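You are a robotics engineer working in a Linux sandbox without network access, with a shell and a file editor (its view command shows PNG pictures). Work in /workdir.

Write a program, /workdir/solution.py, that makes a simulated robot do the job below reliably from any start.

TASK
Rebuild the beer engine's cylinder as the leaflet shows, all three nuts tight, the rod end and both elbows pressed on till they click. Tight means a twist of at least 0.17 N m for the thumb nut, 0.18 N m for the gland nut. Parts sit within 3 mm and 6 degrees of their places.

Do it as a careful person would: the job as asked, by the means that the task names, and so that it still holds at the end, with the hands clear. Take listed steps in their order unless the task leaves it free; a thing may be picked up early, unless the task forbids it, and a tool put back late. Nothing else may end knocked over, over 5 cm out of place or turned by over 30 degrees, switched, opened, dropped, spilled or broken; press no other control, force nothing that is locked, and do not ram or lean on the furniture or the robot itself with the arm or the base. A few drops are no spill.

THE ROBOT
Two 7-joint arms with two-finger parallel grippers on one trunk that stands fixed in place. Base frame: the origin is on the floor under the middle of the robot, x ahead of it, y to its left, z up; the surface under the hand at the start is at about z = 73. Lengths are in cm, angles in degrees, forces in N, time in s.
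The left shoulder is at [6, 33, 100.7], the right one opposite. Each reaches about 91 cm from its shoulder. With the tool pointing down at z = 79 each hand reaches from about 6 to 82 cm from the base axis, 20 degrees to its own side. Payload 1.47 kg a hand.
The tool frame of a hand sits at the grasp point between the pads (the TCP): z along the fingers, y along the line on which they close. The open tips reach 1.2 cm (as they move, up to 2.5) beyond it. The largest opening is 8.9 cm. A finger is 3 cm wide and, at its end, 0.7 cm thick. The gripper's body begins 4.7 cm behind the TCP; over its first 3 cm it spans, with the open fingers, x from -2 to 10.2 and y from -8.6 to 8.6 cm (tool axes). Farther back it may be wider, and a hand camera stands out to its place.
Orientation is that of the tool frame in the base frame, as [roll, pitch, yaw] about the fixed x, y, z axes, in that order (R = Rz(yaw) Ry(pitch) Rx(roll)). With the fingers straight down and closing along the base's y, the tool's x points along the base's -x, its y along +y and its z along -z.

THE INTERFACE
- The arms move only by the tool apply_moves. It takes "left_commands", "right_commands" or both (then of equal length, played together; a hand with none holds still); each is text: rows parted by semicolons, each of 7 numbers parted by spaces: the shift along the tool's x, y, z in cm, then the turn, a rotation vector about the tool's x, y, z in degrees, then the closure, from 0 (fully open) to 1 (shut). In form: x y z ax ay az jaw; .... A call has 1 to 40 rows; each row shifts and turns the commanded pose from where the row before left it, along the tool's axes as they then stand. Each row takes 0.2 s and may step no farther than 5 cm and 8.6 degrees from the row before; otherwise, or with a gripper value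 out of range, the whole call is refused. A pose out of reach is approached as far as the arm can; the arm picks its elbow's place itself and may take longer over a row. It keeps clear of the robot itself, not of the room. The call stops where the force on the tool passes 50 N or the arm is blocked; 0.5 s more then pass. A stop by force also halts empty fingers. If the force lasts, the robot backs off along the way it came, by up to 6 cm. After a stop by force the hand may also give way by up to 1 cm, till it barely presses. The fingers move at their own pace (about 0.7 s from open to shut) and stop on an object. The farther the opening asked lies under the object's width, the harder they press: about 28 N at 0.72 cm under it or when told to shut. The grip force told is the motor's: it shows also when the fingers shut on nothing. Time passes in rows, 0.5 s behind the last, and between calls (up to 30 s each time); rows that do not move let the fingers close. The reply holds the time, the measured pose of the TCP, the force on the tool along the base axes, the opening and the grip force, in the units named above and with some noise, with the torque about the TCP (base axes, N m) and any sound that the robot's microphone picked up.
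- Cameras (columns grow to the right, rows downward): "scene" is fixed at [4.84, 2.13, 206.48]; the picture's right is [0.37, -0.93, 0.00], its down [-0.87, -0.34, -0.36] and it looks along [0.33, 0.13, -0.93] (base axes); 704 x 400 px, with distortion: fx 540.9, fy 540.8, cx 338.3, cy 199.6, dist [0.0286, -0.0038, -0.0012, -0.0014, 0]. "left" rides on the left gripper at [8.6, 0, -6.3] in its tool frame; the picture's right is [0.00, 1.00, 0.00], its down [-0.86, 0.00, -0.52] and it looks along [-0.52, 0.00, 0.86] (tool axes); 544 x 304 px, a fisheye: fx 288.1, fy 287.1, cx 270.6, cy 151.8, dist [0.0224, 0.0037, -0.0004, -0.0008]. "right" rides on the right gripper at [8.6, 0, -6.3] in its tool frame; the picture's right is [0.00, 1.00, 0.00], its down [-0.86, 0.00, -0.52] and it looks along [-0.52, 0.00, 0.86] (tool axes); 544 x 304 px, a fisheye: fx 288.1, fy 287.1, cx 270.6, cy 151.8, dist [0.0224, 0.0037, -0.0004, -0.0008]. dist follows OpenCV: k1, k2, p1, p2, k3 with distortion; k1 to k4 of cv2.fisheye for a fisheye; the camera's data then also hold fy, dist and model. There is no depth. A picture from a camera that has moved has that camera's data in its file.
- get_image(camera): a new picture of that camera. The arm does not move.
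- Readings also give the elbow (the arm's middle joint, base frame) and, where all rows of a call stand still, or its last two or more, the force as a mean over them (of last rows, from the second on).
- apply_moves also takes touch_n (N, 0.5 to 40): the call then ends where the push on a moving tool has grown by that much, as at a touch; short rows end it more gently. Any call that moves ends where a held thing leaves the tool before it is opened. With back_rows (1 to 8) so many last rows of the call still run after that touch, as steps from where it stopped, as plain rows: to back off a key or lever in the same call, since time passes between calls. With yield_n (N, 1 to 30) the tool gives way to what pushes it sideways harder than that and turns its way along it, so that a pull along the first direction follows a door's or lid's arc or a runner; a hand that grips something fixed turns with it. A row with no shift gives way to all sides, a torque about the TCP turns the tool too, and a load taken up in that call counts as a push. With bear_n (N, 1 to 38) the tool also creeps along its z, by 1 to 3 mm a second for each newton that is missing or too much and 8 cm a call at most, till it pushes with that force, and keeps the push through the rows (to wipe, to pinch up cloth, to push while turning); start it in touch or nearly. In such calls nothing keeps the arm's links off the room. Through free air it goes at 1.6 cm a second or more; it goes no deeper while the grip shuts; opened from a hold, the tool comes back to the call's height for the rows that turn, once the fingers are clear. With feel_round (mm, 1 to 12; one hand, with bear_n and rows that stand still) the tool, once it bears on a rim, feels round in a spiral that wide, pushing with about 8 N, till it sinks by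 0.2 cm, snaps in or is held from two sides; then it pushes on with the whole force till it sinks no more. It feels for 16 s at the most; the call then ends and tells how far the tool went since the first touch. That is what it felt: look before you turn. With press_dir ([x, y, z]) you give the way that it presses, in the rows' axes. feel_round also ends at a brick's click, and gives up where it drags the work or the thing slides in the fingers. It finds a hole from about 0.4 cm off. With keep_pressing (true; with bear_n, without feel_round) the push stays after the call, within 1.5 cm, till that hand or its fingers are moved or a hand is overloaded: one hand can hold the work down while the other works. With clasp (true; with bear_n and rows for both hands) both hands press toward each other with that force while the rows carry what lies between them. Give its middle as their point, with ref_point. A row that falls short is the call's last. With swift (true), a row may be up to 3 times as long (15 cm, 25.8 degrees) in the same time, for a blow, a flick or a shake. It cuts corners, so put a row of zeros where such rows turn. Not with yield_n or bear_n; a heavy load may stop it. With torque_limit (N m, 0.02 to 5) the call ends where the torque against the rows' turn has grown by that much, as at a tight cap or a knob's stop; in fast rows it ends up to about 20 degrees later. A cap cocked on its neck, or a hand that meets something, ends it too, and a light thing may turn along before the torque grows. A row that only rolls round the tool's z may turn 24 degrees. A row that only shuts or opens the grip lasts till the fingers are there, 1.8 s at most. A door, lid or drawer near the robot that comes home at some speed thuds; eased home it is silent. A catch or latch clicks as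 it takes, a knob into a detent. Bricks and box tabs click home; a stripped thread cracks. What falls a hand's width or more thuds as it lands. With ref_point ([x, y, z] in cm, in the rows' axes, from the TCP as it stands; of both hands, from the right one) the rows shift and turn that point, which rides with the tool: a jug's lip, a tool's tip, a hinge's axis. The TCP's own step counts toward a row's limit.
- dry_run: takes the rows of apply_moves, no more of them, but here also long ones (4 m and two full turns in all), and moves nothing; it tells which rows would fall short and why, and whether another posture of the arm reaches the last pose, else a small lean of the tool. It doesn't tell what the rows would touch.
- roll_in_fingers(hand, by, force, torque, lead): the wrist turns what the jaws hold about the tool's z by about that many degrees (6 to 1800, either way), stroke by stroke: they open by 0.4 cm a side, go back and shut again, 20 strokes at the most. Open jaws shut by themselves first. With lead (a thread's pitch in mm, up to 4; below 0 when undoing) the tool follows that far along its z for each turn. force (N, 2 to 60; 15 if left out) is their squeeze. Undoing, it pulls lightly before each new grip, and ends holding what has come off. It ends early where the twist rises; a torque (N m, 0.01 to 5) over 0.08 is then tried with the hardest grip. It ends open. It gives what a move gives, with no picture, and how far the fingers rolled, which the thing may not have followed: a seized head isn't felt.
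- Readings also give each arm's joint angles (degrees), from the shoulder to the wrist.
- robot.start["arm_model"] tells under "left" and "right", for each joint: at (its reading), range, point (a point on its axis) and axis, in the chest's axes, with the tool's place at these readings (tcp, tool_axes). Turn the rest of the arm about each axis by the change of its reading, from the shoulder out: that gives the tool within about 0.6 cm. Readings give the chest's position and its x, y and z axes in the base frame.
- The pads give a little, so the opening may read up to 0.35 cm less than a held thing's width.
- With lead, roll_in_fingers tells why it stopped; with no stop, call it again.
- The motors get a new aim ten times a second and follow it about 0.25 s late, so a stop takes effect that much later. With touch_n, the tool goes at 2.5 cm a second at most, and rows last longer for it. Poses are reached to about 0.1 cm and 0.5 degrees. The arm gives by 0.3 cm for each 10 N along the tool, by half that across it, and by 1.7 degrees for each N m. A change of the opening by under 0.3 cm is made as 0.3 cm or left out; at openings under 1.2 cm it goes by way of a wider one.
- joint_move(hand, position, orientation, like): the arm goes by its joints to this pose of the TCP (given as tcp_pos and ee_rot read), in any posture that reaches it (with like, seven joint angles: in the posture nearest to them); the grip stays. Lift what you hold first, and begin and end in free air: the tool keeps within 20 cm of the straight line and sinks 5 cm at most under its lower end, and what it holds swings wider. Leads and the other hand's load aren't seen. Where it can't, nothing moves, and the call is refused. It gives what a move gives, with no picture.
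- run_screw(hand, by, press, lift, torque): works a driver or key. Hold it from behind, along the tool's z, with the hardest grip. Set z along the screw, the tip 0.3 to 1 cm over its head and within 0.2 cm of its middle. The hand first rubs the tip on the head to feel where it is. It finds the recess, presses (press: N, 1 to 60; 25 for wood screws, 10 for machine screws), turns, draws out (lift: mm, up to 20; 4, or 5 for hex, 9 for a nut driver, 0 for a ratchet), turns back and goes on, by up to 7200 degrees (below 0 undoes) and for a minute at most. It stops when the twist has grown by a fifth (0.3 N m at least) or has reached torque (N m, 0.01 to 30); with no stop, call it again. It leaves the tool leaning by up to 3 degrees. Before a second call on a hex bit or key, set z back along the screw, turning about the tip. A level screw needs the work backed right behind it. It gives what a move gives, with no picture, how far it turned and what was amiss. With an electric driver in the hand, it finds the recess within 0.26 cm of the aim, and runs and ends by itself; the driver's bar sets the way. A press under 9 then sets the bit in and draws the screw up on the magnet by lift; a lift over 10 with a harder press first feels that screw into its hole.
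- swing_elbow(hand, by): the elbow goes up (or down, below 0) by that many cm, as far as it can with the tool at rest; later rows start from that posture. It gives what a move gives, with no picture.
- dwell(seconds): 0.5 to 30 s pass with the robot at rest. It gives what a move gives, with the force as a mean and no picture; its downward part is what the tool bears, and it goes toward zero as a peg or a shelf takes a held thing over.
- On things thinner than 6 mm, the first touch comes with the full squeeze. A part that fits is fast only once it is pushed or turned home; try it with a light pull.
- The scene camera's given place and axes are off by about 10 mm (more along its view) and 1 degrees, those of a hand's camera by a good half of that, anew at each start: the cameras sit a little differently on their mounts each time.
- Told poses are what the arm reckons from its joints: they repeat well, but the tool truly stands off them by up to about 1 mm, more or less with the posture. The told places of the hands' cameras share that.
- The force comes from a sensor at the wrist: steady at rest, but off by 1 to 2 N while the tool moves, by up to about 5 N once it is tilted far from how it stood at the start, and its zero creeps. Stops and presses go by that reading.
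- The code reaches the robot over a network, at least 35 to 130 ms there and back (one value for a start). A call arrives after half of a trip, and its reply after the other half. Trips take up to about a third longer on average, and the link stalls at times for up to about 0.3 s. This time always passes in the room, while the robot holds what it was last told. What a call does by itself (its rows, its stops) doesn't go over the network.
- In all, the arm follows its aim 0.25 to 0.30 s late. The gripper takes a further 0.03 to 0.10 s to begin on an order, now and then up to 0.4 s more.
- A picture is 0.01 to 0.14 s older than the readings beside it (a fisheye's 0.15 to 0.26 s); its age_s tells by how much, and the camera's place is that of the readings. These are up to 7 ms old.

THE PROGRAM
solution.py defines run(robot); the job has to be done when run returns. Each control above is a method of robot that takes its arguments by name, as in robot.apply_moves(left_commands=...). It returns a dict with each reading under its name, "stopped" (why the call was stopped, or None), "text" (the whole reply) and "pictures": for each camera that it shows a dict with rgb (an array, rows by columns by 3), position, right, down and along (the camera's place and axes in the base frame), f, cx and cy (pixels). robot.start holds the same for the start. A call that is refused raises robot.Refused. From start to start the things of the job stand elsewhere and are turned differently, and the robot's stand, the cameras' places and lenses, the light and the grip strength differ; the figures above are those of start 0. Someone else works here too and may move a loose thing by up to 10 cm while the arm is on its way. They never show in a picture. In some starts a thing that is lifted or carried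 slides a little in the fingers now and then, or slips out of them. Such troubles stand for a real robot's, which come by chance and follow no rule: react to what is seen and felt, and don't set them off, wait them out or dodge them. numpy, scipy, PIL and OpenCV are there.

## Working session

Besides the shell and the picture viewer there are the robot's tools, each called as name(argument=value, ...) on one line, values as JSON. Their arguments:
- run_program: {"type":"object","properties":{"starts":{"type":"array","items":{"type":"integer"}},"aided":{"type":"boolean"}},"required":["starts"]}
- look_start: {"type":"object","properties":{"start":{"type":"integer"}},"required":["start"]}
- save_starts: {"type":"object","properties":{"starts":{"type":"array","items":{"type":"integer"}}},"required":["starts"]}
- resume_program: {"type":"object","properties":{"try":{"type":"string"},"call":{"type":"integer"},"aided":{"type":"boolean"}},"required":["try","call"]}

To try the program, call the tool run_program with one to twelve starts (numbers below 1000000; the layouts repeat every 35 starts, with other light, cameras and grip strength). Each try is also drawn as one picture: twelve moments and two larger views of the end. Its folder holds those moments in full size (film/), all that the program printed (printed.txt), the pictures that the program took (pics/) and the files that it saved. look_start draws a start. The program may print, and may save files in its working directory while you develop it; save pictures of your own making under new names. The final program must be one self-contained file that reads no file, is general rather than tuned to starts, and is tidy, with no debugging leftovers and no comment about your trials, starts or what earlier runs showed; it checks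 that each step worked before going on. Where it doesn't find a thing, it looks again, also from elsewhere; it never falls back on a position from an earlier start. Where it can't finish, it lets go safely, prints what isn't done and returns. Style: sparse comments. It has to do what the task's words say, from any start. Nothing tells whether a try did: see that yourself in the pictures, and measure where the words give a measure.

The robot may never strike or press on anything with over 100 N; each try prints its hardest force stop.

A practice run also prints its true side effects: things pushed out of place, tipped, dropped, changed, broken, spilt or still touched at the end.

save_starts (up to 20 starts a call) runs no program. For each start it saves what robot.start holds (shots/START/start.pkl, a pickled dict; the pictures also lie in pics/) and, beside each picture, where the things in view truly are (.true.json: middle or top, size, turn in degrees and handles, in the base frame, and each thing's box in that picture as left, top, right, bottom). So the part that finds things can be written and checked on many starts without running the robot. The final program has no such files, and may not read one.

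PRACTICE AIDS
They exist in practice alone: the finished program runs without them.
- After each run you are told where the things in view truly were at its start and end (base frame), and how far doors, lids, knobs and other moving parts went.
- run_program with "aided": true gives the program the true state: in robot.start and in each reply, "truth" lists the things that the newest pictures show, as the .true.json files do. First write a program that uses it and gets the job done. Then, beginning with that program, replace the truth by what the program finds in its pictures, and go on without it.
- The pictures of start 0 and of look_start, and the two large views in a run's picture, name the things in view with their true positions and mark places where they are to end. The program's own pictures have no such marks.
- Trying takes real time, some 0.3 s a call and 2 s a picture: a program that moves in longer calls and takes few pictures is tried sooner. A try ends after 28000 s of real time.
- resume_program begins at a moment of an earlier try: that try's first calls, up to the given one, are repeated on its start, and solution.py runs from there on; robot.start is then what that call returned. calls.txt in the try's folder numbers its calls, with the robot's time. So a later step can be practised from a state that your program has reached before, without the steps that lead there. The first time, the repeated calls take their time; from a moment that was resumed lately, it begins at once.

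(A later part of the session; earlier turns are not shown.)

```bash
cd /workdir && cat src/e_hand.py
```

```text
class Hand:
    """One arm with its gripper and camera."""

    def __init__(self, cell, name, model, chest):
        self.cell, self.name = cell, name
        self.side = 1 if name == "left" else -1
        self.chain = Chain(model, chest)
        self.asked = WIDEST
        self.mount = np.zeros(6)
        self.base = None
        self.held, self.way, self.grip, self.clasp = None, None, None, 0.0
        self.idle_force, self.idle_moment = np.zeros(3), np.zeros(3)
        self.missed = []
        self.aim = self.pose

    def reading(self, what):
        return np.array(self.cell.reply[f"{self.name}_{what}"], float)

    @property
    def pose(self):
        return frame(self.reading("tcp_pos"),
                     Rotation.from_euler("xyz", self.reading("ee_rot"), degrees=True).as_matrix())

    @property
    def opening(self):
        return float(self.reading("opening"))

    @property
    def force(self):
        return self.reading("mean force" if f"{self.name}_mean force" in self.cell.reply else "wrist_force")

    @property
    def push(self):
        return self.force - self.idle_force

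    def moment(self, point):
        """The torque of the push about a point."""
        return self.reading("moment") - self.idle_moment + np.cross((self.pose[:3, 3] - point) / 100, self.push)

    @property
    def other(self):
        return next(h for h in self.cell.hands if h is not self)

    def shoot(self):
        picture = self.cell.call("get_image", camera=self.name)["pictures"][self.name]
        return Shot(picture, self.mount, self.pose, self.opening)

    # ---- moving

    def row(self, D=np.eye(4), opening=None):
        opening = self.asked if opening is None else opening
        return [*D[:3, 3], *turn_of(D[:3, :3]), float(np.clip(1 - opening / WIDEST, 0, 1))]

    def play(self, rows, **how):
        """Plays rows and keeps an estimate of the commanded pose, which is steadier than the readings."""
        for i in range(0, len(rows), 40):
            text = "; ".join(" ".join(f"{v:.4f}" for v in row) for row in rows[i:i + 40])
            reply = self.cell.call("apply_moves", **{f"{self.name}_commands": text}, **how)
            for row in rows[i:i + 40]:
                self.aim = self.aim @ frame(row[:3], turn(row[3:6]))
            ended = reply["stopped"] or "out of reach" in reply["text"]
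            miss, push = inv(self.aim) @ self.pose, self.push @ self.aim[:3, :3]
            miss[:3, 3] -= GIVE * (push - np.clip(push, -2, 2)) * (not ended)
            share = 1 if ended or "bear_n" in how or norm(miss[:3, 3]) > 0.25 else 0.35
            self.aim = self.aim @ frame(share * miss[:3, 3], turn(share * turn_of(miss[:3, :3])))
            if ended:
                break
        return reply

    def rows(self, poses, start, opening=None):
        """Rows through the poses. The robot rounds shifts to 0.01 cm, so the rest is carried along."""
        rows = []
        for T in poses:
            D = inv(start) @ T
            D[:3, 3] = D[:3, 3].round(2)
            rows.append(self.row(D, opening))
            start = start @ D
        return rows

    def follow(self, poses, still=0, **how):
        return self.play(self.rows(poses, self.aim) + [self.row()] * still, **how)

    def go(self, goal, step=2.0, still=1, **how):
        reply = self.follow(glide(self.aim, goal, step=step), still, **how)
        if self.came_free(reply):
            reply = self.follow(glide(self.aim, goal, step=step), still, **how)
        return reply

    def came_free(self, reply):
        """Whether a move ended only because the empty fingers left something that they had touched."""
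        return self.held is None and "left the tool" in (reply["stopped"] or "")

    def slide(self, by, step=0.5, still=0, **how):
        """Shifts the commanded pose along a straight line given in the base frame."""
        return self.go(frame(by) @ self.aim, step, still, **how)

    def jaws(self, opening):
        self.asked = float(np.clip(opening, 0, WIDEST))
        return self.play([self.row()])

    def off(self, goal):
        D = inv(self.pose) @ goal
        return norm(D[:3, 3]), norm(turn_of(D[:3, :3]))

    def settle(self, goal, within=0.06):
        for _ in range(3):
            self.go(goal)
            shifted, turned = self.off(goal)
            if shifted < within and turned < 0.6:
                break

    def tare(self):
        self.play([self.row()] * 3)
        self.idle_force, self.idle_moment = self.force, self.reading("moment")

    def relax(self):
        """Takes back the strain of a push."""
        for _ in range(8):
            if norm(self.push) < 3:
                break
            self.slide(self.push * (0.012, 0.012, 0.022), 1.0, still=2)

    def back_off(self, by=HOVER):
        """Draws the empty fingers back; where they catch, they open wider."""
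        goal = self.aim @ shift(z=-by)
        for _ in range(3):
            if not self.go(goal, 0.5, still=2, touch_n=6)["stopped"]:
                break
            self.relax()
            self.jaws(self.asked + 0.6)

    def holds(self):
        return self.opening > self.clasp - 0.3 and self.reading("grasp_force") > 1

    def check_hold(self):
        if self.held and not self.holds():
            raise Trouble(f"the {self.held.name} has left the fingers")

    # ---- planning

    def clearance(self, poses, opening, balls, postures=None, load=None, fingers=True):
        """For each pose, how far hand, arm and load (balls in the tool's axes) keep from the balls and the floor."""
        poses = np.array(poses).reshape(-1, 4, 4)
        corners = hand_corners(opening)
        room = ((poses[:, 2, :3] @ corners[:, :3].T + poses[:, 2, 3:]) - corners[:, 3]).min(1) - self.cell.floor
        for i, T in enumerate(poses):
            P = carry(inv(T), balls[:, :3])
            near = (np.hypot(P[:, 0], P[:, 1]) < 14 + balls[:, 3]) & (abs(P[:, 2] + 13) < 19 + balls[:, 3])
            if near.any():
                d = body_depth(P[near], opening)
                if fingers:
                    d = np.minimum(d, finger_depth(P[near], opening))
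                room[i] = min(room[i], (d - balls[near, 3]).min())
            if load is not None:
                near = ((P > load[:, :3].min(0) - 3) & (P < load[:, :3].max(0) + 3)).all(1)
                if near.any():
                    d = cdist(P[near], load[:, :3]) - balls[near, 3:] - load[:, 3]
                    room[i] = min(room[i], d.min() - 0.15)
        tall = balls[(balls[:, 2] > BENCH + 8) & ((np.arange(len(balls)) % 2 == 0) | (balls[:, 3] > 1))]
        if postures is not None:
            _, points, axes = self.chain.forward(postures)
            for a, b, radius in self.links(poses, points, axes):
                room = np.minimum(room, np.minimum(a[:, 2], b[:, 2]) - radius - BENCH)
                if len(tall):
                    d = rod_depth(tall[None, :, :3], a[:, None], b[:, None], radius) - tall[:, 3]
                    room = np.minimum(room, d.min(1))
        return np.minimum(room, 3.0)

    @staticmethod
    def links(poses, points, axes):
        wrist, elbow = points[:, 5], points[:, 3]
        return [(carry_all(poses, (0, 0, -24.7)), wrist, 4.8),
                (wrist - 3 * axes[:, 5], wrist + 3 * axes[:, 5], 5.5),
                (wrist, wrist + 0.3 * (elbow - wrist), 7.0),
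                (wrist + 0.3 * (elbow - wrist), elbow, 8.5)]

    def column(self):
        """Balls round this arm's shoulder and what carries it."""
        return np.array([(*(self.chain.shoulder + z * UP), 11.0) for z in (4, -3, -10, -17, -24)])

    def bulk(self):
        """Balls round this hand and arm, for the other hand to keep clear of."""
        T, points, axes = self.chain.forward(self.reading("joint angles")[None])
        balls = [(*carry(T[0], p), 7.5) for p in ((0, 0, -3), (5, 0, -8), (0, 0, -12), (0, 0, -20))]
        for a, b, radius in self.links(T, points, axes) + [(points[:, 0], points[:, 3], 9.0)]:
            balls += [(*(a[0] + t * (b[0] - a[0])), radius) for t in (0, 0.33, 0.67, 1)]
        return np.vstack([balls, self.column()])

    def obstacles(self, skip=()):
        return np.vstack([self.cell.balls(list(skip) + [self.held]), self.other.bulk()])

    def load(self):
        if self.held is None:
            return None
        balls = self.held.balls(self.grip)
        return balls[::1 + len(balls) // 250]

    def passable(self, path, balls, margin):
        poses = [self.aim] + path
        q, short = self.chain.solve(poses)
        roll = np.unwrap(q[:, 6], period=360)
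        now = self.reading("joint angles")[6]
        roll += 360 * round((now - roll[0]) / 360)
        roll += (now - roll[0]) * np.linspace(1, 0, len(roll))
        if (abs(roll) > max(168, abs(now) + 1)).any() or (short[1:] > max(0.25, short[0])).any():
            return False
        if (abs(np.diff(q[:, 4])) > 45).any():
            return False
        dense = [T for A, B in zip(poses, poses[1:]) for T in glide(A, B, step=2.1)]
        tips = np.array([T[2, 3] + T[2, 2] * tip_reach(self.opening) - 1.6 * abs(T[2, 0]) for T in dense])
        load = self.load()
        if load is not None:
            tips = np.minimum(tips, [carry(T, load[:, :3])[:, 2].min() for T in dense])
        if (tips - self.cell.floor < min(margin, tips[0] - self.cell.floor, tips[-1] - self.cell.floor) - 0.1).any():
            return False
        if self.clearance(poses[1:], self.opening, balls[:0], q[1:]).min() < margin:
            return False
        for part in (slice(2, None, 4), slice(None)):
            if len(dense[part]) and self.clearance(dense[part], self.opening, balls, load=load).min() < margin:
                return False
        tall = balls[balls[:, 2] > BENCH + 8]
        return self.clearance(poses[1:], self.opening, tall, q[1:]).min() >= margin

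    def routes(self, goal):
        """Chains of way points to the goal, the plainest first."""
        start = self.aim
        low = min(start[2, 3], goal[2, 3])
        headroom = self.cell.headroom() if self.held is None and apart(start, goal) > 8 else 0

        def raised(T, z, pull=0.0):
            p = T[:3, 3].copy()
            p[2] = max(p[2], z)
            p[:2] += pull * unit(self.chain.shoulder[:2] - p[:2])
            return frame(p, T[:3, :3])

        if self.held and goal[2, 3] > start[2, 3] + 6:
            for lift, gap, aside in product((0, 3), (8, 11, 15), (0, 50, -50)):
                beside = frame(goal[:3, 3] + gap * turn((0, 0, aside)) @ unit((start - goal)[:3, 3] * (1, 1, 0)), goal[:3, :3])
                if gap < apart(start, goal):
                    yield [above(start, lift), above(beside, start[2, 3] + lift - goal[2, 3]), beside]
        if low > headroom:
            yield []
        levels = np.r_[low + 1.5, low + 3, BENCH + np.array([9, 14, 20, 26, 32, 38, 44, 50])]
        heights = np.sort(levels[levels > max(low, headroom)])
        for z in heights:
            yield [raised(start, z), raised(goal, z)]
        for pull in (8, 16, -8):
            for z in heights[:-1]:
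                yield [raised(start, z), raised(goal, z, pull), raised(goal, z)]
                yield [raised(start, z), raised(start, z, pull), raised(goal, z, pull), raised(goal, z)]
                yield [raised(start, z - 6), raised(start, z, pull), raised(goal, z, pull), raised(goal, z - 6)]
        chance = np.random.default_rng(0)
        for _ in range(150):
            ways = []
            for T in (start, goal):
                z = T[2, 3] + chance.uniform(0, 14)
                lean, yaw = lean_and_yaw(T)
                p = raised(T, z + chance.uniform(0, 14), chance.uniform(-6, 18))[:3, 3]
                p[:2] += chance.normal(0, 6, 2)
                ways.append([raised(T, z), tool_pose(p, yaw + chance.normal(0, 20), lean * chance.uniform(0, 1.1))])
            yield ways[0] + ways[1][::-1]

    def plan(self, goal, skip=(), margin=1.6):
        balls = self.obstacles(skip)
        ends = [self.pose, goal]
        tight = self.clearance(ends, self.opening, balls, self.chain.solve(ends)[0], self.load())
        margin = min(margin, tight.min() - 0.08)
        for ways in self.routes(goal):
            stops = [self.aim] + ways + [goal]
            widest = int(np.argmax([apart(A, B) for A, B in zip(stops, stops[1:])]))
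            for laps in (0, 1, -1):
                path = [T for i, (A, B) in enumerate(zip(stops, stops[1:]))
                        if not np.allclose(A, B) or i == widest for T in glide(A, B, laps * (i == widest))]
                if self.passable(path, balls, margin):
                    return path
        return None

    def travel(self, goal, skip=()):
        """Goes to the goal along a way that keeps clear of everything known."""
        for _ in range(3):
            path = self.plan(goal, skip)
            if path is None:
                break
            reply = self.follow(path, still=2)
            shifted, turned = self.off(goal)
            self.check_hold()
            if reply["stopped"] and not self.came_free(reply):
                raise Trouble(f"the {self.name} hand was stopped on its way: {reply['stopped']}")
            self.idle_force = self.reading("wrist_force")
            if shifted < 0.6 and turned < 2:
                return self.straighten(goal)
        self.missed.append(goal)
        raise Trouble(f"the {self.name} hand finds no way to {goal[:3, 3].round()}")

    def straighten(self, goal):
        """Brings the elbow back up where the posture has drifted, if the empty hand has room to sway."""
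        now = self.reading("joint angles")
        if self.held or abs(now[2]) < 20:
            return
        like = self.chain.solve([self.pose])[0][0]
        postures = np.linspace(now, like, 9)
        poses = self.chain.forward(postures)[0]
        room = min(self.clearance(poses, self.opening, self.obstacles(), postures).min(), poses[:, 2, 3].min() - 3.2 - self.cell.floor)
        if room > 1 and abs(like[6]) < 168 and abs(like[6] - now[6]) < 120:
            with suppress(self.cell.robot.Refused):
                self.cell.call("joint_move", hand=self.name, position=self.reading("tcp_pos").tolist(),
                               orientation=self.reading("ee_rot").tolist(), like=like.tolist())
                self.aim = self.pose
                self.go(goal, still=2)

    def park(self):
        p = np.r_[self.chain.shoulder[:2] + (24, 10 * self.side), BENCH + 37]
        if norm(self.pose[:3, 3] - p) > 3:
            self.travel(tool_pose(p, 110 * self.side))
        if self.held is None and self.opening < 1:
            self.jaws(3)

    def viewpoints(self, target, ranges, yaws, pitches, aim=0.0):
        """Poses that show the target, aim degrees from the picture's middle toward the fingers; with their room."""
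        ray = turn((0, -31.1 - aim, 0)) @ UP
        keys = [(d, yaw, pitch) for d in ranges for yaw in yaws for pitch in pitches]
        poses = []
        for d, yaw, pitch in keys:
            R = (tool_pose((0, 0, 0), yaw) @ spin(y=pitch))[:3, :3]
            poses.append(frame(target - R @ (CAMERA + d * ray), R))
        q, short = self.chain.solve(poses)
        ease = self.chain.ease(q, short)
        good = np.flatnonzero(ease > 0.3)
        if not len(good):
            return []
        room = self.clearance([poses[i] for i in good], self.opening, self.obstacles(), q[good], self.load())
        return [(keys[i], poses[i], min(ease[i], 1)) for i, r in zip(good, room) if r > 1.8
                and poses[i][2, 3] - 3.2 > self.cell.floor + 1]
```

```bash
cd /workdir && cat src/j_handle.py
```

```text
# ---------------------------------------------------------------- taking and seating parts

ROD_TIP = [Lathe([(17.5, 0.5), (20.82, 0.5), (PISTON_TALL, 0.33)], rims=[(20.82, 0.5)])]
HARDEST = 40.0


class Handler(Planner):
    def screens(self, part, near=None):
        """The things that may hide some of the part."""
        place = part.centre if near is None else near[:3, 3]
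        return [(t.solids, t.pose) for t in self.things if t is not part and t.pose is not None and t.name != "barrel"
                and t is not self.leaflet and norm((t.centre - place)[:2]) < 12]

    def refit(self, part, shots):
        """Corrects a loose part's pose from near; False if it is not there."""
        how = dict(reaches=(9, 7, 5, 4, 3, 2, 2, 1.5), screens=self.screens(part))
        if self.standing(part):
            fit = judged_fit(shots, part, self.spout_way(shots, part, part.pose), (0.1, 0.03, 1.5, 8), **how)
        else:
            fit = resting_fit(shots, part, part.pose, **how)
        if fit.count < 15 or fit.merit < part.faint:
            return False
        part.pose = fit.pose
        return True

    def standing(self, part):
        return part.name.endswith("elbow") and part.pose[2, 2] > 0.9

    def spout_way(self, shots, part, pose, widest=180):
        """The pose of a standing elbow, turned so that its spout covers the most of its colour."""
        yaws = np.arange(-widest, widest + 1, 2)
        spout = np.array([(-x, y, 2.5) for x in (1.2, 1.5, 1.8, 2.1) for y in (-0.35, -0.18, 0, 0.18, 0.35)])
        P = np.array([carry(pose @ spin(z=yaw), spout) for yaw in yaws])
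        score = -abs(yaws) / 900
        for s in shots:
            uv, eye = s.pixel(P), carry(inv(pose), s.place()[:3, 3])
            free = s.sees(uv) & ~hidden(part.solids[:1], carry(inv(pose), P).reshape(-1, 3), eye).reshape(P.shape[:2])
            colour = sample(tint(tones(s), LOOKS[part.name][0]).astype(np.float32), uv)
            score = score + np.where(free, colour, 0.4).mean(1) / len(shots)
        return pose @ spin(z=yaws[score.argmax()])

    def close_on(self, hand, part, grip, take):
        """Goes from the hovering pose to take and closes; False if the part is not between the fingers."""
        hand.go(take @ shift(z=-CLOSE))
        near = take @ shift(z=-0.6)
        reply = hand.follow(glide(hand.aim, near, step=0.4) + glide(near, take, step=0.15), still=1, touch_n=4)
        if not reply["stopped"] or hand.off(take)[0] < 0.25:
            hand.jaws(grip.width - SQUEEZES.get(part.name, 0.9))
            if max(-0.6, 0.2 - grip.width) < hand.opening - grip.width < 0.3 and hand.reading("grasp_force") > 1:
                hand.way = grip
                hand.held, hand.grip, hand.clasp = part, inv(hand.pose) @ take @ inv(grip.pose), hand.opening
                hand.grip[1, 3] = inv(grip.pose)[1, 3]
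                part.pose = None
                return True
            hand.jaws(grip.gap)
        hand.go(take @ shift(z=-HOVER))
        return False

    def grasp(self, part, move):
        """Looks at the part from near, closes on it and lifts it a little; False if that came to nothing."""
        hand, grip = move.hand, move.grip
        hand.other.park()
        hand.jaws(grip.gap)
        hand.travel(move.take @ shift(z=-HOVER))
        take, shots = move.take, []
        for distance in (HOVER, CLOSE):
            if shots:
                hand.go(take @ shift(z=-distance), still=2)
            shots.append(hand.shoot())
            there = self.refit(part, shots[-1:]) and (len(shots) == 1 or self.refit(part, shots))
            take = min((T @ grip.pose for T in part.variants(part.pose, 1)), key=lambda T: abs(T - move.take)[:3, :3].sum())
            if not there or norm(take[:3, 3] - move.take[:3, 3]) > 0.9 or between(take[:3, 1], move.take[:3, 1]) > 10:
                hand.go(move.take @ shift(z=-HOVER))
                if not there:
                    self.seek([part])
                return False
        if not self.close_on(hand, part, grip, take):
            return False
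        hand.slide(3 * UP, still=1)
        hand.check_hold()
        return True

    def look_at_hold(self, hand, shot):
        """Corrects how the part sits in the fingers: it can slide and turn in the plane of the pads."""
        part, pads = hand.held, (tip_reach(hand.opening) - 0.7) * UP
        if part.name.endswith("elbow") and hand.clasp < 2.2:
            hand.grip = inv(shot.tool) @ self.spout_way([shot], part, shot.tool @ hand.grip, 30)

        def held(x):
            return frame(pads + x[:3], turn((x[5], x[3], 0))) @ frame(-pads) @ hand.grip @ spin(z=x[4])

        view = inv(shot.place()) @ shot.tool
        sight = part.sight(shot, lambda x: view @ held(x), self.screens(part, shot.tool))

        def fitted(start, play, reaches):
            fit = Fit([sight], start, (play, 0.02, play, 18 * play, 4 * (not part.round), 3 * play * start.any()), reaches)
            fit.merit = fit.share * math.sqrt(0.1 + colour_match([shot], part, shot.tool @ held(fit.x)))
            return fit

        kept, slid = fitted(np.zeros(6), 0.03, (4, 3, 2, 2, 1.5)), fitted(np.zeros(6), 0.3, (10, 8, 6, 4, 3, 2, 2, 1.5))
        best, long = slid if slid.share > kept.share + 0.12 else kept, part.name in ("piston", "barrel")
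        if (kept if long else best).share < 0.5:
            down = unit(shot.tool[2, :3] * (-1, 0, -1))
            starts = [np.r_[far * down, angle, 0, 0] for far in np.arange(0, 3.1, 0.6) for angle in range(-24, 25, 3 if long else 12)]
            fits = [fitted(x, 0.3, (8, 6, 4, 3, 2, 2, 1.5)) for x in starts
                    if finger_depth(part.balls(held(x))[:, :3], hand.opening - 1).min() < 0.05]
            least = max(1.25 * (kept if long else best).merit + 0.08, best.merit + 0.02)
            best = max([f for f in fits if f.count > 0.6 * best.count and f.merit > least], key=lambda f: f.merit, default=best)
        hand.grip = held(best.x)

    def look_at_seat(self, hand, shot, host):
        """The bottom end's frame as this hand now finds it, shifted to suit the thing that takes the part."""
        held = [(hand.held.solids, shot.tool @ hand.grip)] if hand.held and hand.held.name != "barrel" else []
        base, reaches = hand.base, (4, 3, 2, 2, 1.5)
        fit = level_fit([shot], BOTTOM_END, base, (0.1, 0.1, 0.04, 0.2), reaches, screens=held + self.screens(self.base))
        if fit.count > 60 and fit.share > 0.35:
            base = fit.pose
        hosts = [p for p in self.parts if p.name == "top end" and not p.loose and p is not host]
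        for host in hosts * bool(shot.tool[2, 3] > BENCH + 16 and apart(shot.tool, base) < 14) + [host] * bool(host):
            solids = ROD_TIP if host.name == "piston" else host.solids
            fit = level_fit([shot], solids, base @ inv(self.base.pose) @ host.pose, (0.1, 0.1, 0.02, 0.3 * (not host.round)),
                            reaches, screens=held + self.screens(host))
            if fit.count > 20 and fit.share > 0.35:
                base = fit.pose @ inv(host.pose) @ self.base.pose
        return base

    def lower(self, hand, goal, seat):
        """Lowers the part, slowly where it can catch, until it touches; gives the height left."""
        z, poses = hand.aim[2, 3] - goal[2, 3], []
        aside, top = (hand.aim - goal)[:3, 3] * (1, 1, 0), min(z, max(seat.catches, default=z) - 1.5)
        while z > seat.release - 0.12:
            z -= 0.1 if any(-0.15 < z - edge < 0.65 for edge in (*seat.catches, seat.release)) else 0.4
            poses.append(frame(z * UP + aside * ramp(z, top - 3, top)) @ goal)
        hand.follow(poses, still=2, touch_n=3)
        hand.check_hold()
        return hand.pose[2, 3] - goal[2, 3]

    def sidestep(self, hand, goal):
        """Bears lightly on the rim that a wide part has met and steps away from it; False if it bears all round."""
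        for _ in range(6):
            if hand.push[2] < 4:
                hand.slide(-0.07 * UP, still=3)
        lever = 100 * np.cross(UP, hand.moment((hand.pose @ hand.grip)[:3, 3])) / max(hand.push[2], 1)
        if hand.push[2] < 4:
            return True
        if norm(lever) < 0.8:
            return False
        goal[:3, 3] -= 0.13 * unit(lever)
        hand.go(above(goal, hand.aim[2, 3] - goal[2, 3] + 0.6), 0.3)
        hand.tare()
        return True

    def feel(self, hand, force=9):
        """Feels round for the hole on whose rim the part stands."""
        down = hand.pose[:3, :3].T @ -UP
        hand.play([hand.row()] * 2, bear_n=force, feel_round=3, press_dir=[round(float(v), 4) for v in down])
        hand.check_hold()

    def press(self, hand, home, limit=HARDEST, click=False):
        """Pushes straight down, giving way sideways, until the tool bears at the height home or it has clicked."""
        clicks, firm = self.clicks, 14
        for _ in range(50):
            push, left = hand.push, hand.pose[2, 3] - home
            if self.clicks > clicks or push[2] > limit or left < -0.5 or left < 0.1 and push[2] > firm and not click:
                break
            step = min(np.clip(left, 0.2, 0.5), 0.025 * (limit + 4 - push[2]))
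            if hand.slide((0.008 * push[0], 0.008 * push[1], -step), still=2)["stopped"]:
                break
            if hand.pose[2, 3] - home < left - 0.12:
                firm = max(firm, hand.push[2] + 10)
        left = hand.pose[2, 3] - home
        hand.relax()
        return self.clicks > clicks or left < (0.05 if click else 0.2)

    def bring(self, move):
        """Carries the held part over its seat, aims it and lowers it past all catches; gives the tool's seated pose."""
        hand, seat = move.hand, move.seat
        for attempt in range(3):
            over = above(hand.base @ move.end @ inv(hand.grip), seat.rise + 1)
            if attempt:
                hand.slide((over[2, 3] - hand.aim[2, 3]) * UP, still=2)
            else:
                hand.travel(over)
            hand.check_hold()
            shot = hand.shoot()
            self.look_at_hold(hand, shot)
            end = self.look_at_seat(hand, shot, seat.host) @ move.end
            over = above(end @ inv(hand.grip), seat.rise + 1)
            if np.greater(hand.off(over), (1.2, 5)).any():
                hand.travel(over)
                self.look_at_hold(hand, hand.shoot())
            goal = end @ inv(hand.grip)
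            aside = np.zeros(3) if seat.aside is None else hand.base[:3, :3] @ seat.aside
            hand.settle(frame(aside + seat.rise * UP) @ goal)
            hand.tare()
            if self.enter(hand, goal, seat):
                return goal
        raise Trouble(f"the {hand.held.name} does not go in")

    def enter(self, hand, goal, seat):
        """Lowers the part past all catches and feels for the way where it meets one; False if it stays out or tips."""
        wide, searched = hand.held.name in ("barrel", "piston"), False
        for _ in range(7 if wide else len(seat.catches) + 1):
            height = self.lower(hand, goal, seat)
            if height < seat.inside or hand.held.name == "piston flap":
                break
            searched = True
            if wide and self.sidestep(hand, goal):
                continue
            if seat.force and height < min(seat.catches) + 0.2:
                self.press(hand, goal[2, 3] + seat.inside - 0.3, seat.force)
            if hand.pose[2, 3] - goal[2, 3] > max(height - 0.2, seat.inside):
                self.feel(hand, seat.force or 9)
                hand.relax()
            if seat.aside is None or height < max(seat.catches) - 1.5:
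                goal[:2, 3] = hand.pose[:2, 3]
            if hand.pose[2, 3] - goal[2, 3] > max(height - 0.15, seat.inside):
                return False
        if hand.pose[2, 3] - goal[2, 3] > seat.inside:
            return False
        axis = hand.grip[:3, 2]
        if searched:
            self.look_at_hold(hand, hand.shoot())
        return between(hand.grip[:3, 2], axis) < (3 if wide else 10)

    def let_go(self, move):
        """Opens the fingers and backs off; the part is taken to be on its seat."""
        hand = move.hand
        hand.held.pose, hand.held = self.base.pose @ move.end, None
        hand.jaws(move.grip.slack)
        hand.back_off()

    def height_in(self, part, seat):
        """How far above its seat a part stands that is on its way in; infinite for any other."""
        D = inv(self.base.pose @ seat.poses[0]) @ part.pose
        inside = norm(D[:2, 3]) < 0.5 and D[2, 2] > 0.97 and -1 < D[2, 3] < max(seat.catches, default=1)
        return D[2, 3] if inside else math.inf

    def deliver(self, part, seat):
        """Brings the part into its seat, by way of other places if need be; the hand still holds it."""
        part.seat, height = seat, self.height_in(part, seat)
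        if height < math.inf:
            move, take = self.retake(part, seat)
            goal = above(take, -height)
            if height > 0.3 and not self.enter(move.hand, goal, seat):
                raise Trouble(f"the {part.name} does not go in")
            return move, goal
        for _ in range(9):
            move = self.next_move(part, seat)
            if self.grasp(part, move):
                goal = self.bring(move)
                if move.seat is seat:
                    return move, goal
                self.let_go(move)
        raise Trouble(f"the {part.name} could not be taken")

    def look_near(self, hand, part, elsewhere=False):
        """A picture of a fitted part, from another pose if asked or if the present one shows too little of it."""
        P = part.balls()[::1 + len(part.skin) // 60, :3]
        P = P[P[:, 2] > part.centre[2]]
        screens, eye = self.screens(part), carry(hand.pose, CAMERA)

        def shown(T):
            return (1 - screened(screens, P, carry(T, CAMERA)).mean()) * (norm(carry(T, CAMERA) - eye) >= 8 * elsewhere)

        enough = 0.85 if part.name.endswith("elbow") else 0.5
        if shown(hand.pose) < enough:
            yaws = lean_and_yaw(hand.pose)[1] + np.arange(-160, 181, 20)
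            views = hand.viewpoints(part.centre, (17, 21, 27), yaws, (-30, -15, 0, 15, 30))
            views.sort(key=lambda v: v[0][0] / 8 + sum(hand.off(v[1])) / 100 - v[2] - 6 * min(shown(v[1]), enough + 0.1))
            for _, pose, _ in views[:3]:
                if shown(pose) > shown(hand.pose) and hand.plan(pose) is not None:
                    hand.travel(pose)
                    break
        return hand.shoot()

    def rod_tip(self, piston):
        """Looks how the piston leans in the barrel; gives how far its rod's tip stands off the axis."""
        tip = carry(self.base.pose, (0, 0, FLOOR + PISTON_TALL))
        hand = min(self.workers, key=lambda h: norm(h.pose[:3, 3] - tip))
        hand.other.park()
        shots, yaw = [], lean_and_yaw(hand.pose)[1]
        for _ in range(2):
            views = hand.viewpoints(tip, (13, 16), yaw + np.arange(-160, 181, 20), (-15, 0, 15))
            views.sort(key=lambda v: v[0][0] / 8 + abs(abs(v[0][1] - yaw) - 80 * len(shots)) / 60 - v[2])
            pose = next((pose for _, pose, _ in views[:5] if hand.plan(pose) is not None), None)
            if pose is not None:
                hand.travel(pose)
                shots, yaw = shots + [hand.shoot()], lean_and_yaw(pose)[1]

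        def leaning(x):
            return shift(z=FLOOR) @ frame(R=swing(UP, (x[0], x[1], PISTON_TALL)))

        sights = [Sight(s, ROD_TIP, lambda x, view=inv(s.place()) @ self.look_at_seat(hand, s, None): view @ leaning(x))
                  for s in shots]
        fits = [Fit(sights, x, (0.3, 0.3)) for x in product((0.01, -0.4, 0.4, -0.8, 0.8), repeat=2) if shots]
        fit = max(fits, key=lambda f: f.share - 0.05 * norm(f.x), default=None)
        if fit is None or fit.share < 0.35:
            raise Trouble("the piston rod is not to be seen")
        piston.pose = self.base.pose @ leaning(fit.x)
        return np.r_[fit.x, 0]

    def misfit(self, hand, part, shots, heights=(0,), play=0.05):
        """How a part near its seat differs from its pose; None if the shots do not show it."""
        pose = self.look_at_seat(hand, shots[-1], None) @ inv(self.base.pose) @ part.pose
        starts = [self.spout_way(shots, part, above(pose, z)) if self.standing(part) else above(pose, z) for z in heights]
        fits = [judged_fit(shots, part, T, (play, 0.4, 3, 8), reaches=(8, 6, 4, 3, 2, 2, 1.5), screens=self.screens(part))
                for T in starts]
        fit = max(fits, key=lambda f: f.merit * min(f.count, 40) - 0.3 * abs(f.pose[2, 3] - pose[2, 3]))
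        return inv(pose) @ fit.pose if fit.merit > part.faint and fit.count > 15 else None

    def locate(self, hand, part):
        """Looks from two sides for a part all along the way into its seat; gives how it differs from its pose."""
        hand.other.park()
        shots = [self.look_near(hand, part, True) for _ in range(2)]
        off = self.misfit(hand, part, shots, np.arange(0, part.seat.rise + 0.5, 0.6), 0.3)
        part.lost = off is None
        if part.lost:
            raise Trouble(f"the {part.name} is not on its seat")
        return off

    def check(self, hand, part, play=0.25):
        """Looks whether the part sits as its pose says; gives how it differs from that."""
        def good(off):
            return off is not None and abs(off[2, 3]) < play and norm(off[:2, 3]) < 0.3 and between(off[:3, 2], UP) < 5 + 8 * play

        off = self.misfit(hand, part, [self.look_near(hand, part)])
        if not good(off):
            off = self.locate(hand, part)
        if not good(off):
            part.pose = part.pose @ off
            raise Trouble(f"the {part.name} does not sit right")
        return off

    def tamp(self, part, opening, top, click=False):
        """Presses a part home with the finger tips, which stand that far apart; top is the height of its upper face."""
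        best = None
        pose = inv(self.base.pose) @ part.pose
        for hand in self.workers:
            for pitch in (0, 15, -15, 30, -34, 40, 50, 66):
                for yaw in (0,) if part.round else range(0, 360, 30):
                    grip = Grip(opening, top * UP, yaw, pitch, (-1.4 * np.sign(pitch), 0), abs(pitch) / 45, 0)
                    score, tool = self.takes(hand, part, grip, [hand.base @ pose])
                    if score[0] - grip.cost > (BARRED / 2 if best is None else best[0]):
                        best = score[0] - grip.cost, hand, tool[0]
        if best is None:
            raise Trouble(f"no way to press the {part.name}")
        _, hand, tool = best
        hand.other.park()
        hand.jaws(opening)
        hand.travel(above(tool, 1.8) @ shift(z=-HOVER))
        tool = self.look_at_seat(hand, hand.shoot(), None) @ inv(hand.base) @ tool
        hand.go(above(tool, 1.8), 1)
        hand.tare()
        hand.go(tool, 0.15, still=2, touch_n=3)
        home = self.press(hand, tool[2, 3], click=click)
        hand.go(above(tool, 1.8))
        hand.go(above(tool, 1.8) @ shift(z=-HOVER), still=2)
        return hand, home

    def retake(self, part, seat):
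        """Takes hold of a part that sits on its seat; gives the move and the tool's pose."""
        move = self.choose(part, seat)
        if move is None:
            raise Trouble(f"no grip for the {part.name}")
        pose = inv(self.base.pose) @ part.pose
        hand, place = move.hand, (above(move.end, pose[2, 3] - move.end[2, 3]) if part.round else pose) @ move.grip.pose
        hand.other.park()
        hand.jaws(move.grip.gap)
        hand.travel(hand.base @ place @ shift(z=-HOVER))
        take = self.look_at_seat(hand, hand.shoot(), None) @ place
        hand.tare()
        if not self.close_on(hand, part, move.grip, take):
            part.lost = True
            raise Trouble(f"the {part.name} is not on its seat")
        return move, take

    def set_down(self, hand):
        """Puts what the hand holds on a free place."""
        part, best = hand.held, None
        poses = [spot @ T for spot in self.free_spots(part) for T in rests(part, 30)]
        seats = [Seat(poses)] if poses else []
        for seat in seats + ([self.holes(part)] if part.name.endswith("elbow") else []):
            score, end = self.seats(hand, part, hand.way, seat)
            if score > (BARRED / 2 if best is None else best.score):
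                best = Move(score, hand, hand.way, None, seat, end)
        if best is None:
            raise Trouble(f"no place to put the {part.name} down")
        self.bring(best)
        self.let_go(best)

    def draw_off(self, hand):
        """Lifts what the hand holds straight up until it is clear of the cylinder; False if it does not come along."""
        hand.play([hand.row()] * 3)
        pose = hand.pose @ hand.grip
        balls = np.vstack([t.balls() for t in self.things if t.pose is not None and not t.loose and t is not self.leaflet])
        under = balls[cdist(balls[:, :2], pose[None, :2, 3])[:, 0] < np.hypot(*hand.held.skin[:, :2].T).max()]
        rise = max([BENCH + 1, *under[:, 2]]) + 1.5 - hand.held.balls(pose)[:, 2].min()
        if hand.holds() and rise > 0 and hand.slide(rise * UP, still=2, touch_n=25)["stopped"]:
            hand.relax()
            return False
        return hand.holds()

    def empty(self, hand):
        """Sets down what the hand holds, or notes that it has gone."""
        if hand.held and self.draw_off(hand):
            self.set_down(hand)
        if hand.held:
            part, hand.held = hand.held, None
            part.pose, part.lost = frame((*(hand.pose @ hand.grip)[:2, 3], BENCH)), True
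            hand.jaws(max(hand.way.gap, hand.opening))
            hand.slide(hand.pose[:3, 2] * -3, 1, still=2, touch_n=10)

    def recover(self):
        """Empties the hands after a mishap, and looks for what is lost."""
        for hand in self.hands:
            self.empty(hand)
        for part in (p for p in self.parts if p.lost and p.seat and p.pose is not None):
            seated = self.base.pose @ part.seat.poses[0]
            if apart(part.pose, seated) < 6:
                part.pose = seated
                with suppress(Trouble):
                    part.pose = seated @ self.locate(min(self.workers, key=lambda h: apart(h.pose, seated)), part)
        self.seek([p for p in self.parts if p.lost])
```

```bash
cd /workdir && cat src/l_job.py src/z_run.py
```

```text
# ---------------------------------------------------------------- the job

BARREL_FOOT, UPPER_SEAL, TOP_FOOT = 3.27, 14.4, 15.12
BARREL_TOP, TOP_FACE, BOSS, ROD_TOP = 15.05, 16.45, 19.5, 24.2


def seat_at(z, edges=(), x=0.0, y=0.0, **how):
    """A seat for a part's foot at height z; edges are the heights of its foot at which it can catch."""
    return Seat([shift(x, y, z)], [edge - z for edge in edges], **how)


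class Job(Handler):
    def loose(self, name):
        """The part of that name that lies handiest."""
        parts = [p for p in self.parts if p.name == name and p.loose]
        return min(parts, key=lambda p: (p.centre[2] < BENCH + 1.2, norm(p.centre - self.base.centre)))

    def fitted(self, name):
        return next(p for p in self.parts if p.name == name and not p.loose)

    def put(self, part, seat):
        move, goal = self.deliver(part, seat)
        self.press(move.hand, goal[2, 3])
        self.let_go(move)
        self.check(move.hand, part)

    def lay(self, part, seat):
        """Lets a light part go over its seat, unless it lies there already."""
        if self.height_in(part, seat) < 1.2:
            part.pose, part.seat = self.base.pose @ seat.poses[0], seat
            return self.nearest(part.centre)
        move, _ = self.deliver(part, seat)
        self.let_go(move)
        return move.hand

    def clear_the_way(self):
        for part in sorted(self.parts, key=lambda p: -p.centre[2]):
            for _ in range(3):
                move = self.in_the_way(part) and self.move_aside(part, [(h, g, -g.cost) for g in grips(part) for h in self.workers])
                if not move:
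                    break
                if self.grasp(part, move):
                    self.bring(move)
                    self.let_go(move)
                    break

    def seal(self, part, seat):
        self.check(self.lay(part, seat), part, 1.0)
        self.check(self.tamp(part, 5.05, 0.7)[0], part)

    def lower_seal(self, part):
        self.seal(part, seat_at(FLOOR, release=0.25))

    def valve(self, part):
        self.put(part, seat_at(1.8, [FLOOR], force=24))

    def barrel(self, part):
        self.put(part, seat_at(BARREL_FOOT, [FLOOR + 0.7], force=24))

    def piston(self, part):
        move, goal = self.deliver(part, seat_at(FLOOR, [BARREL_TOP]))
        hand = move.hand
        if hand.pose[2, 3] > goal[2, 3] + 0.3:
            self.look_at_hold(hand, hand.shoot())
            if apart(hand.pose @ hand.grip, hand.base) > 0.8:
                raise Trouble("the piston is not in the barrel")
            self.press(hand, (hand.base @ move.end @ inv(hand.grip))[2, 3], 25)
        self.let_go(move)
        self.check(hand, part, 0.5)

    def flap(self, part):
        seat = seat_at(6.0, [ROD_TOP], release=13.0, aside=self.rod_tip(self.fitted("piston")))
        self.check(self.lay(part, seat), part, 0.6)

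    def upper_seal(self, part):
        self.seal(part, seat_at(UPPER_SEAL, [BARREL_TOP + 0.75], release=0.4, rise=ROD_TOP + 0.5 - UPPER_SEAL))

    def top_end(self, part):
        piston = self.fitted("piston")
        move, goal = self.deliver(part, seat_at(TOP_FOOT, [ROD_TOP, TIE_TOP], aside=self.rod_tip(piston)))
        piston.pose = self.base.pose @ shift(z=FLOOR)
        self.press(move.hand, goal[2, 3], 25)
        self.let_go(move)
        self.check(move.hand, part, 0.3)

    def nut_seat(self, y, z):
        return seat_at(z, [TIE_TOP], y=y, rolls=(0, -42, -21, 21, 42), allows=lambda grip: abs(grip.pitch) <= 30)

    def screw_on(self, move, goal, lead, most):
        """Starts a nut on its thread, turns it by so many degrees at most and lets go; True if it came tight."""
        hand, part = move.hand, move.hand.held
        for _ in range(3):
            winder = Winder(move, goal, lead)
            hand.slide(-0.08 * UP)
            winder.wind(400)
            if winder.caught():
                tight = winder.wind(most)
                move.end = shift(z=-0.5) @ move.end
                self.let_go(move)
                self.check(hand, part, 0.3 if tight else 0.5)
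                return tight
            winder.go_back(0)
            self.press(hand, hand.pose[2, 3] - 0.5, 8)
        raise Trouble(f"the {part.name} does not catch its thread")

    def thumb_nut(self, part, y, most):
        self.screw_on(*self.deliver(part, self.nut_seat(y, 17.05)), 0.1, most)

    def first_nut(self, part):
        self.thumb_nut(part, TIE_APART, 1800)

    def second_nut(self, part):
        self.thumb_nut(part, -TIE_APART, 3400)

    def tighten(self, part):
        """Takes a thumb nut on its rod again and turns it tight; gives how far it still went."""
        pose = inv(self.base.pose) @ part.pose
        move, take = self.retake(part, self.nut_seat(pose[1, 3], pose[2, 3]))
        winder = Winder(move, take, 0.03)
        tight = winder.wind(2600)
        self.let_go(move)
        if not tight:
            raise Trouble("a thumb nut does not come tight")
        return winder.turned

    def tighten_both(self):
        nuts = sorted((p for p in self.parts if p.name == "thumb nut"), key=lambda p: -carry(inv(self.base.pose), p.centre)[1])
        for k in range(6):
            if self.tighten(nuts[k % 2]) < 30:
                return
        raise Trouble("the thumb nuts keep turning")

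    def rod_seal(self, part):
        move, goal = self.deliver(part, seat_at(BOSS - 0.4, [ROD_TOP], host=self.fitted("piston"), force=24))
        move.hand.jaws(move.grip.width - 0.9)
        self.press(move.hand, goal[2, 3], 30)
        self.let_go(move)
        self.check(move.hand, part, 0.8)

    def gland_nut(self, part):
        seat = seat_at(18.9, [ROD_TOP - 1.5], host=self.fitted("piston"), rolls=(0, -70, -35, 35, 70), rise=5.9)
        move, goal = self.deliver(part, seat)
        self.press(move.hand, goal[2, 3], 25)
        if not self.screw_on(move, goal, 0.15, 3000):
            raise Trouble("the gland nut does not come tight")

    def click_home(self, part, top):
        for _ in range(2):
            hand, home = self.tamp(part, 0, top, click=True)
            if home:
                return hand
        raise Trouble(f"the {part.name} does not click")

    def aim_spout(self, hand, part, seat, within):
        """Turns a seated elbow until its spout points the right way."""
        for _ in range(4):
            yaw = heading(self.check(hand, part, 0.9)[:3, 0])
            if abs(yaw) < within:
                return
            part.pose = part.pose @ spin(z=yaw)
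            move, take = self.retake(part, seat)
            hand, axis = move.hand, frame((take @ move.hand.grip)[:3, 3])
            hand.follow([axis @ spin(z=-a) @ inv(axis) @ hand.aim for a in np.linspace(0, yaw, 2 + int(abs(yaw) / 3))[1:]],
                        still=2, torque_limit=0.4)
            self.let_go(move)
        raise Trouble(f"the {part.name} points the wrong way")

    def elbow_seat(self, x, face, host=None):
        return seat_at(face - STEM + 0.05, [face], x=x, host=host, force=6, allows=lambda grip: grip.low(np.eye(4)) > STEM + 0.1)

    def elbow(self, part, x, face, host=None):
        seat = self.elbow_seat(x, face, host)
        move, goal = self.deliver(part, seat)
        self.press(move.hand, goal[2, 3], 4)
        self.let_go(move)
        self.aim_spout(move.hand, part, seat, 6 if self.clicks else 2.2)
        if not self.clicks:
            self.check(self.click_home(part, 3.29), part)

    def outlet_elbow(self, part):
        self.elbow(part, OUTLET_X, TOP_FACE, self.fitted("top end"))

    def inlet_elbow(self, part):
        self.elbow(part, INLET_X, SEAT)

    def rod_end(self, part):
        move, goal = self.deliver(part, seat_at(ROD_TOP - 1.2, [ROD_TOP], host=self.fitted("piston"), force=24))
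        if not self.clicks:
            self.press(move.hand, goal[2, 3], 28, click=True)
        self.let_go(move)
        self.check(move.hand, part, 0.3 if self.clicks else 1.2)
        if not self.clicks:
            self.check(self.click_home(part, 3.6), part)

    def steps(self):
        return [(None, self.survey), (None, self.clear_the_way),
                ("barrel seal", self.lower_seal), ("inlet valve", self.valve), ("barrel", self.barrel),
                ("piston", self.piston), ("piston flap", self.flap), ("barrel seal", self.upper_seal),
                ("top end", self.top_end), ("thumb nut", self.first_nut), ("thumb nut", self.second_nut),
                (None, self.tighten_both), ("rod seal", self.rod_seal), ("gland nut", self.gland_nut),
                ("inlet elbow", self.inlet_elbow), ("outlet elbow", self.outlet_elbow), ("rod end", self.rod_end)]

    def do(self, name, step):
        """Does a step, and again after a mishap; False if it cannot be done."""
        parts, self.clicks = [self.loose(name)] if name else [], 0
        for _ in range(6):
            try:
                self.recover()
                step(*parts)
            except (Trouble, self.robot.Refused) as trouble:
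                print(f"{step.__name__}: {trouble}")
            else:
                for part in parts:
                    part.loose = False
                return True
        return False

    def withdraw(self):
        """Leaves the hands empty and clear of the work."""
        for hand in self.hands:
            with suppress(Trouble, self.robot.Refused):
                self.empty(hand)
            if hand.held:
                hand.slide((BENCH - hand.pose[2, 3]) * UP, touch_n=3)
                hand.held = None
                hand.jaws(hand.way.gap)
                hand.slide(hand.pose[:3, 2] * -HOVER, 1)
        for hand in self.hands:
            with suppress(Trouble, self.robot.Refused):
                hand.park()


def run(robot):
    job = Job(robot)
    steps = job.steps()
    while steps and job.do(*steps[0]):
        steps.pop(0)
    job.withdraw()
    print("Not done: " + ", ".join(step.__name__ for _, step in steps) if steps else "The cylinder is rebuilt.")
```

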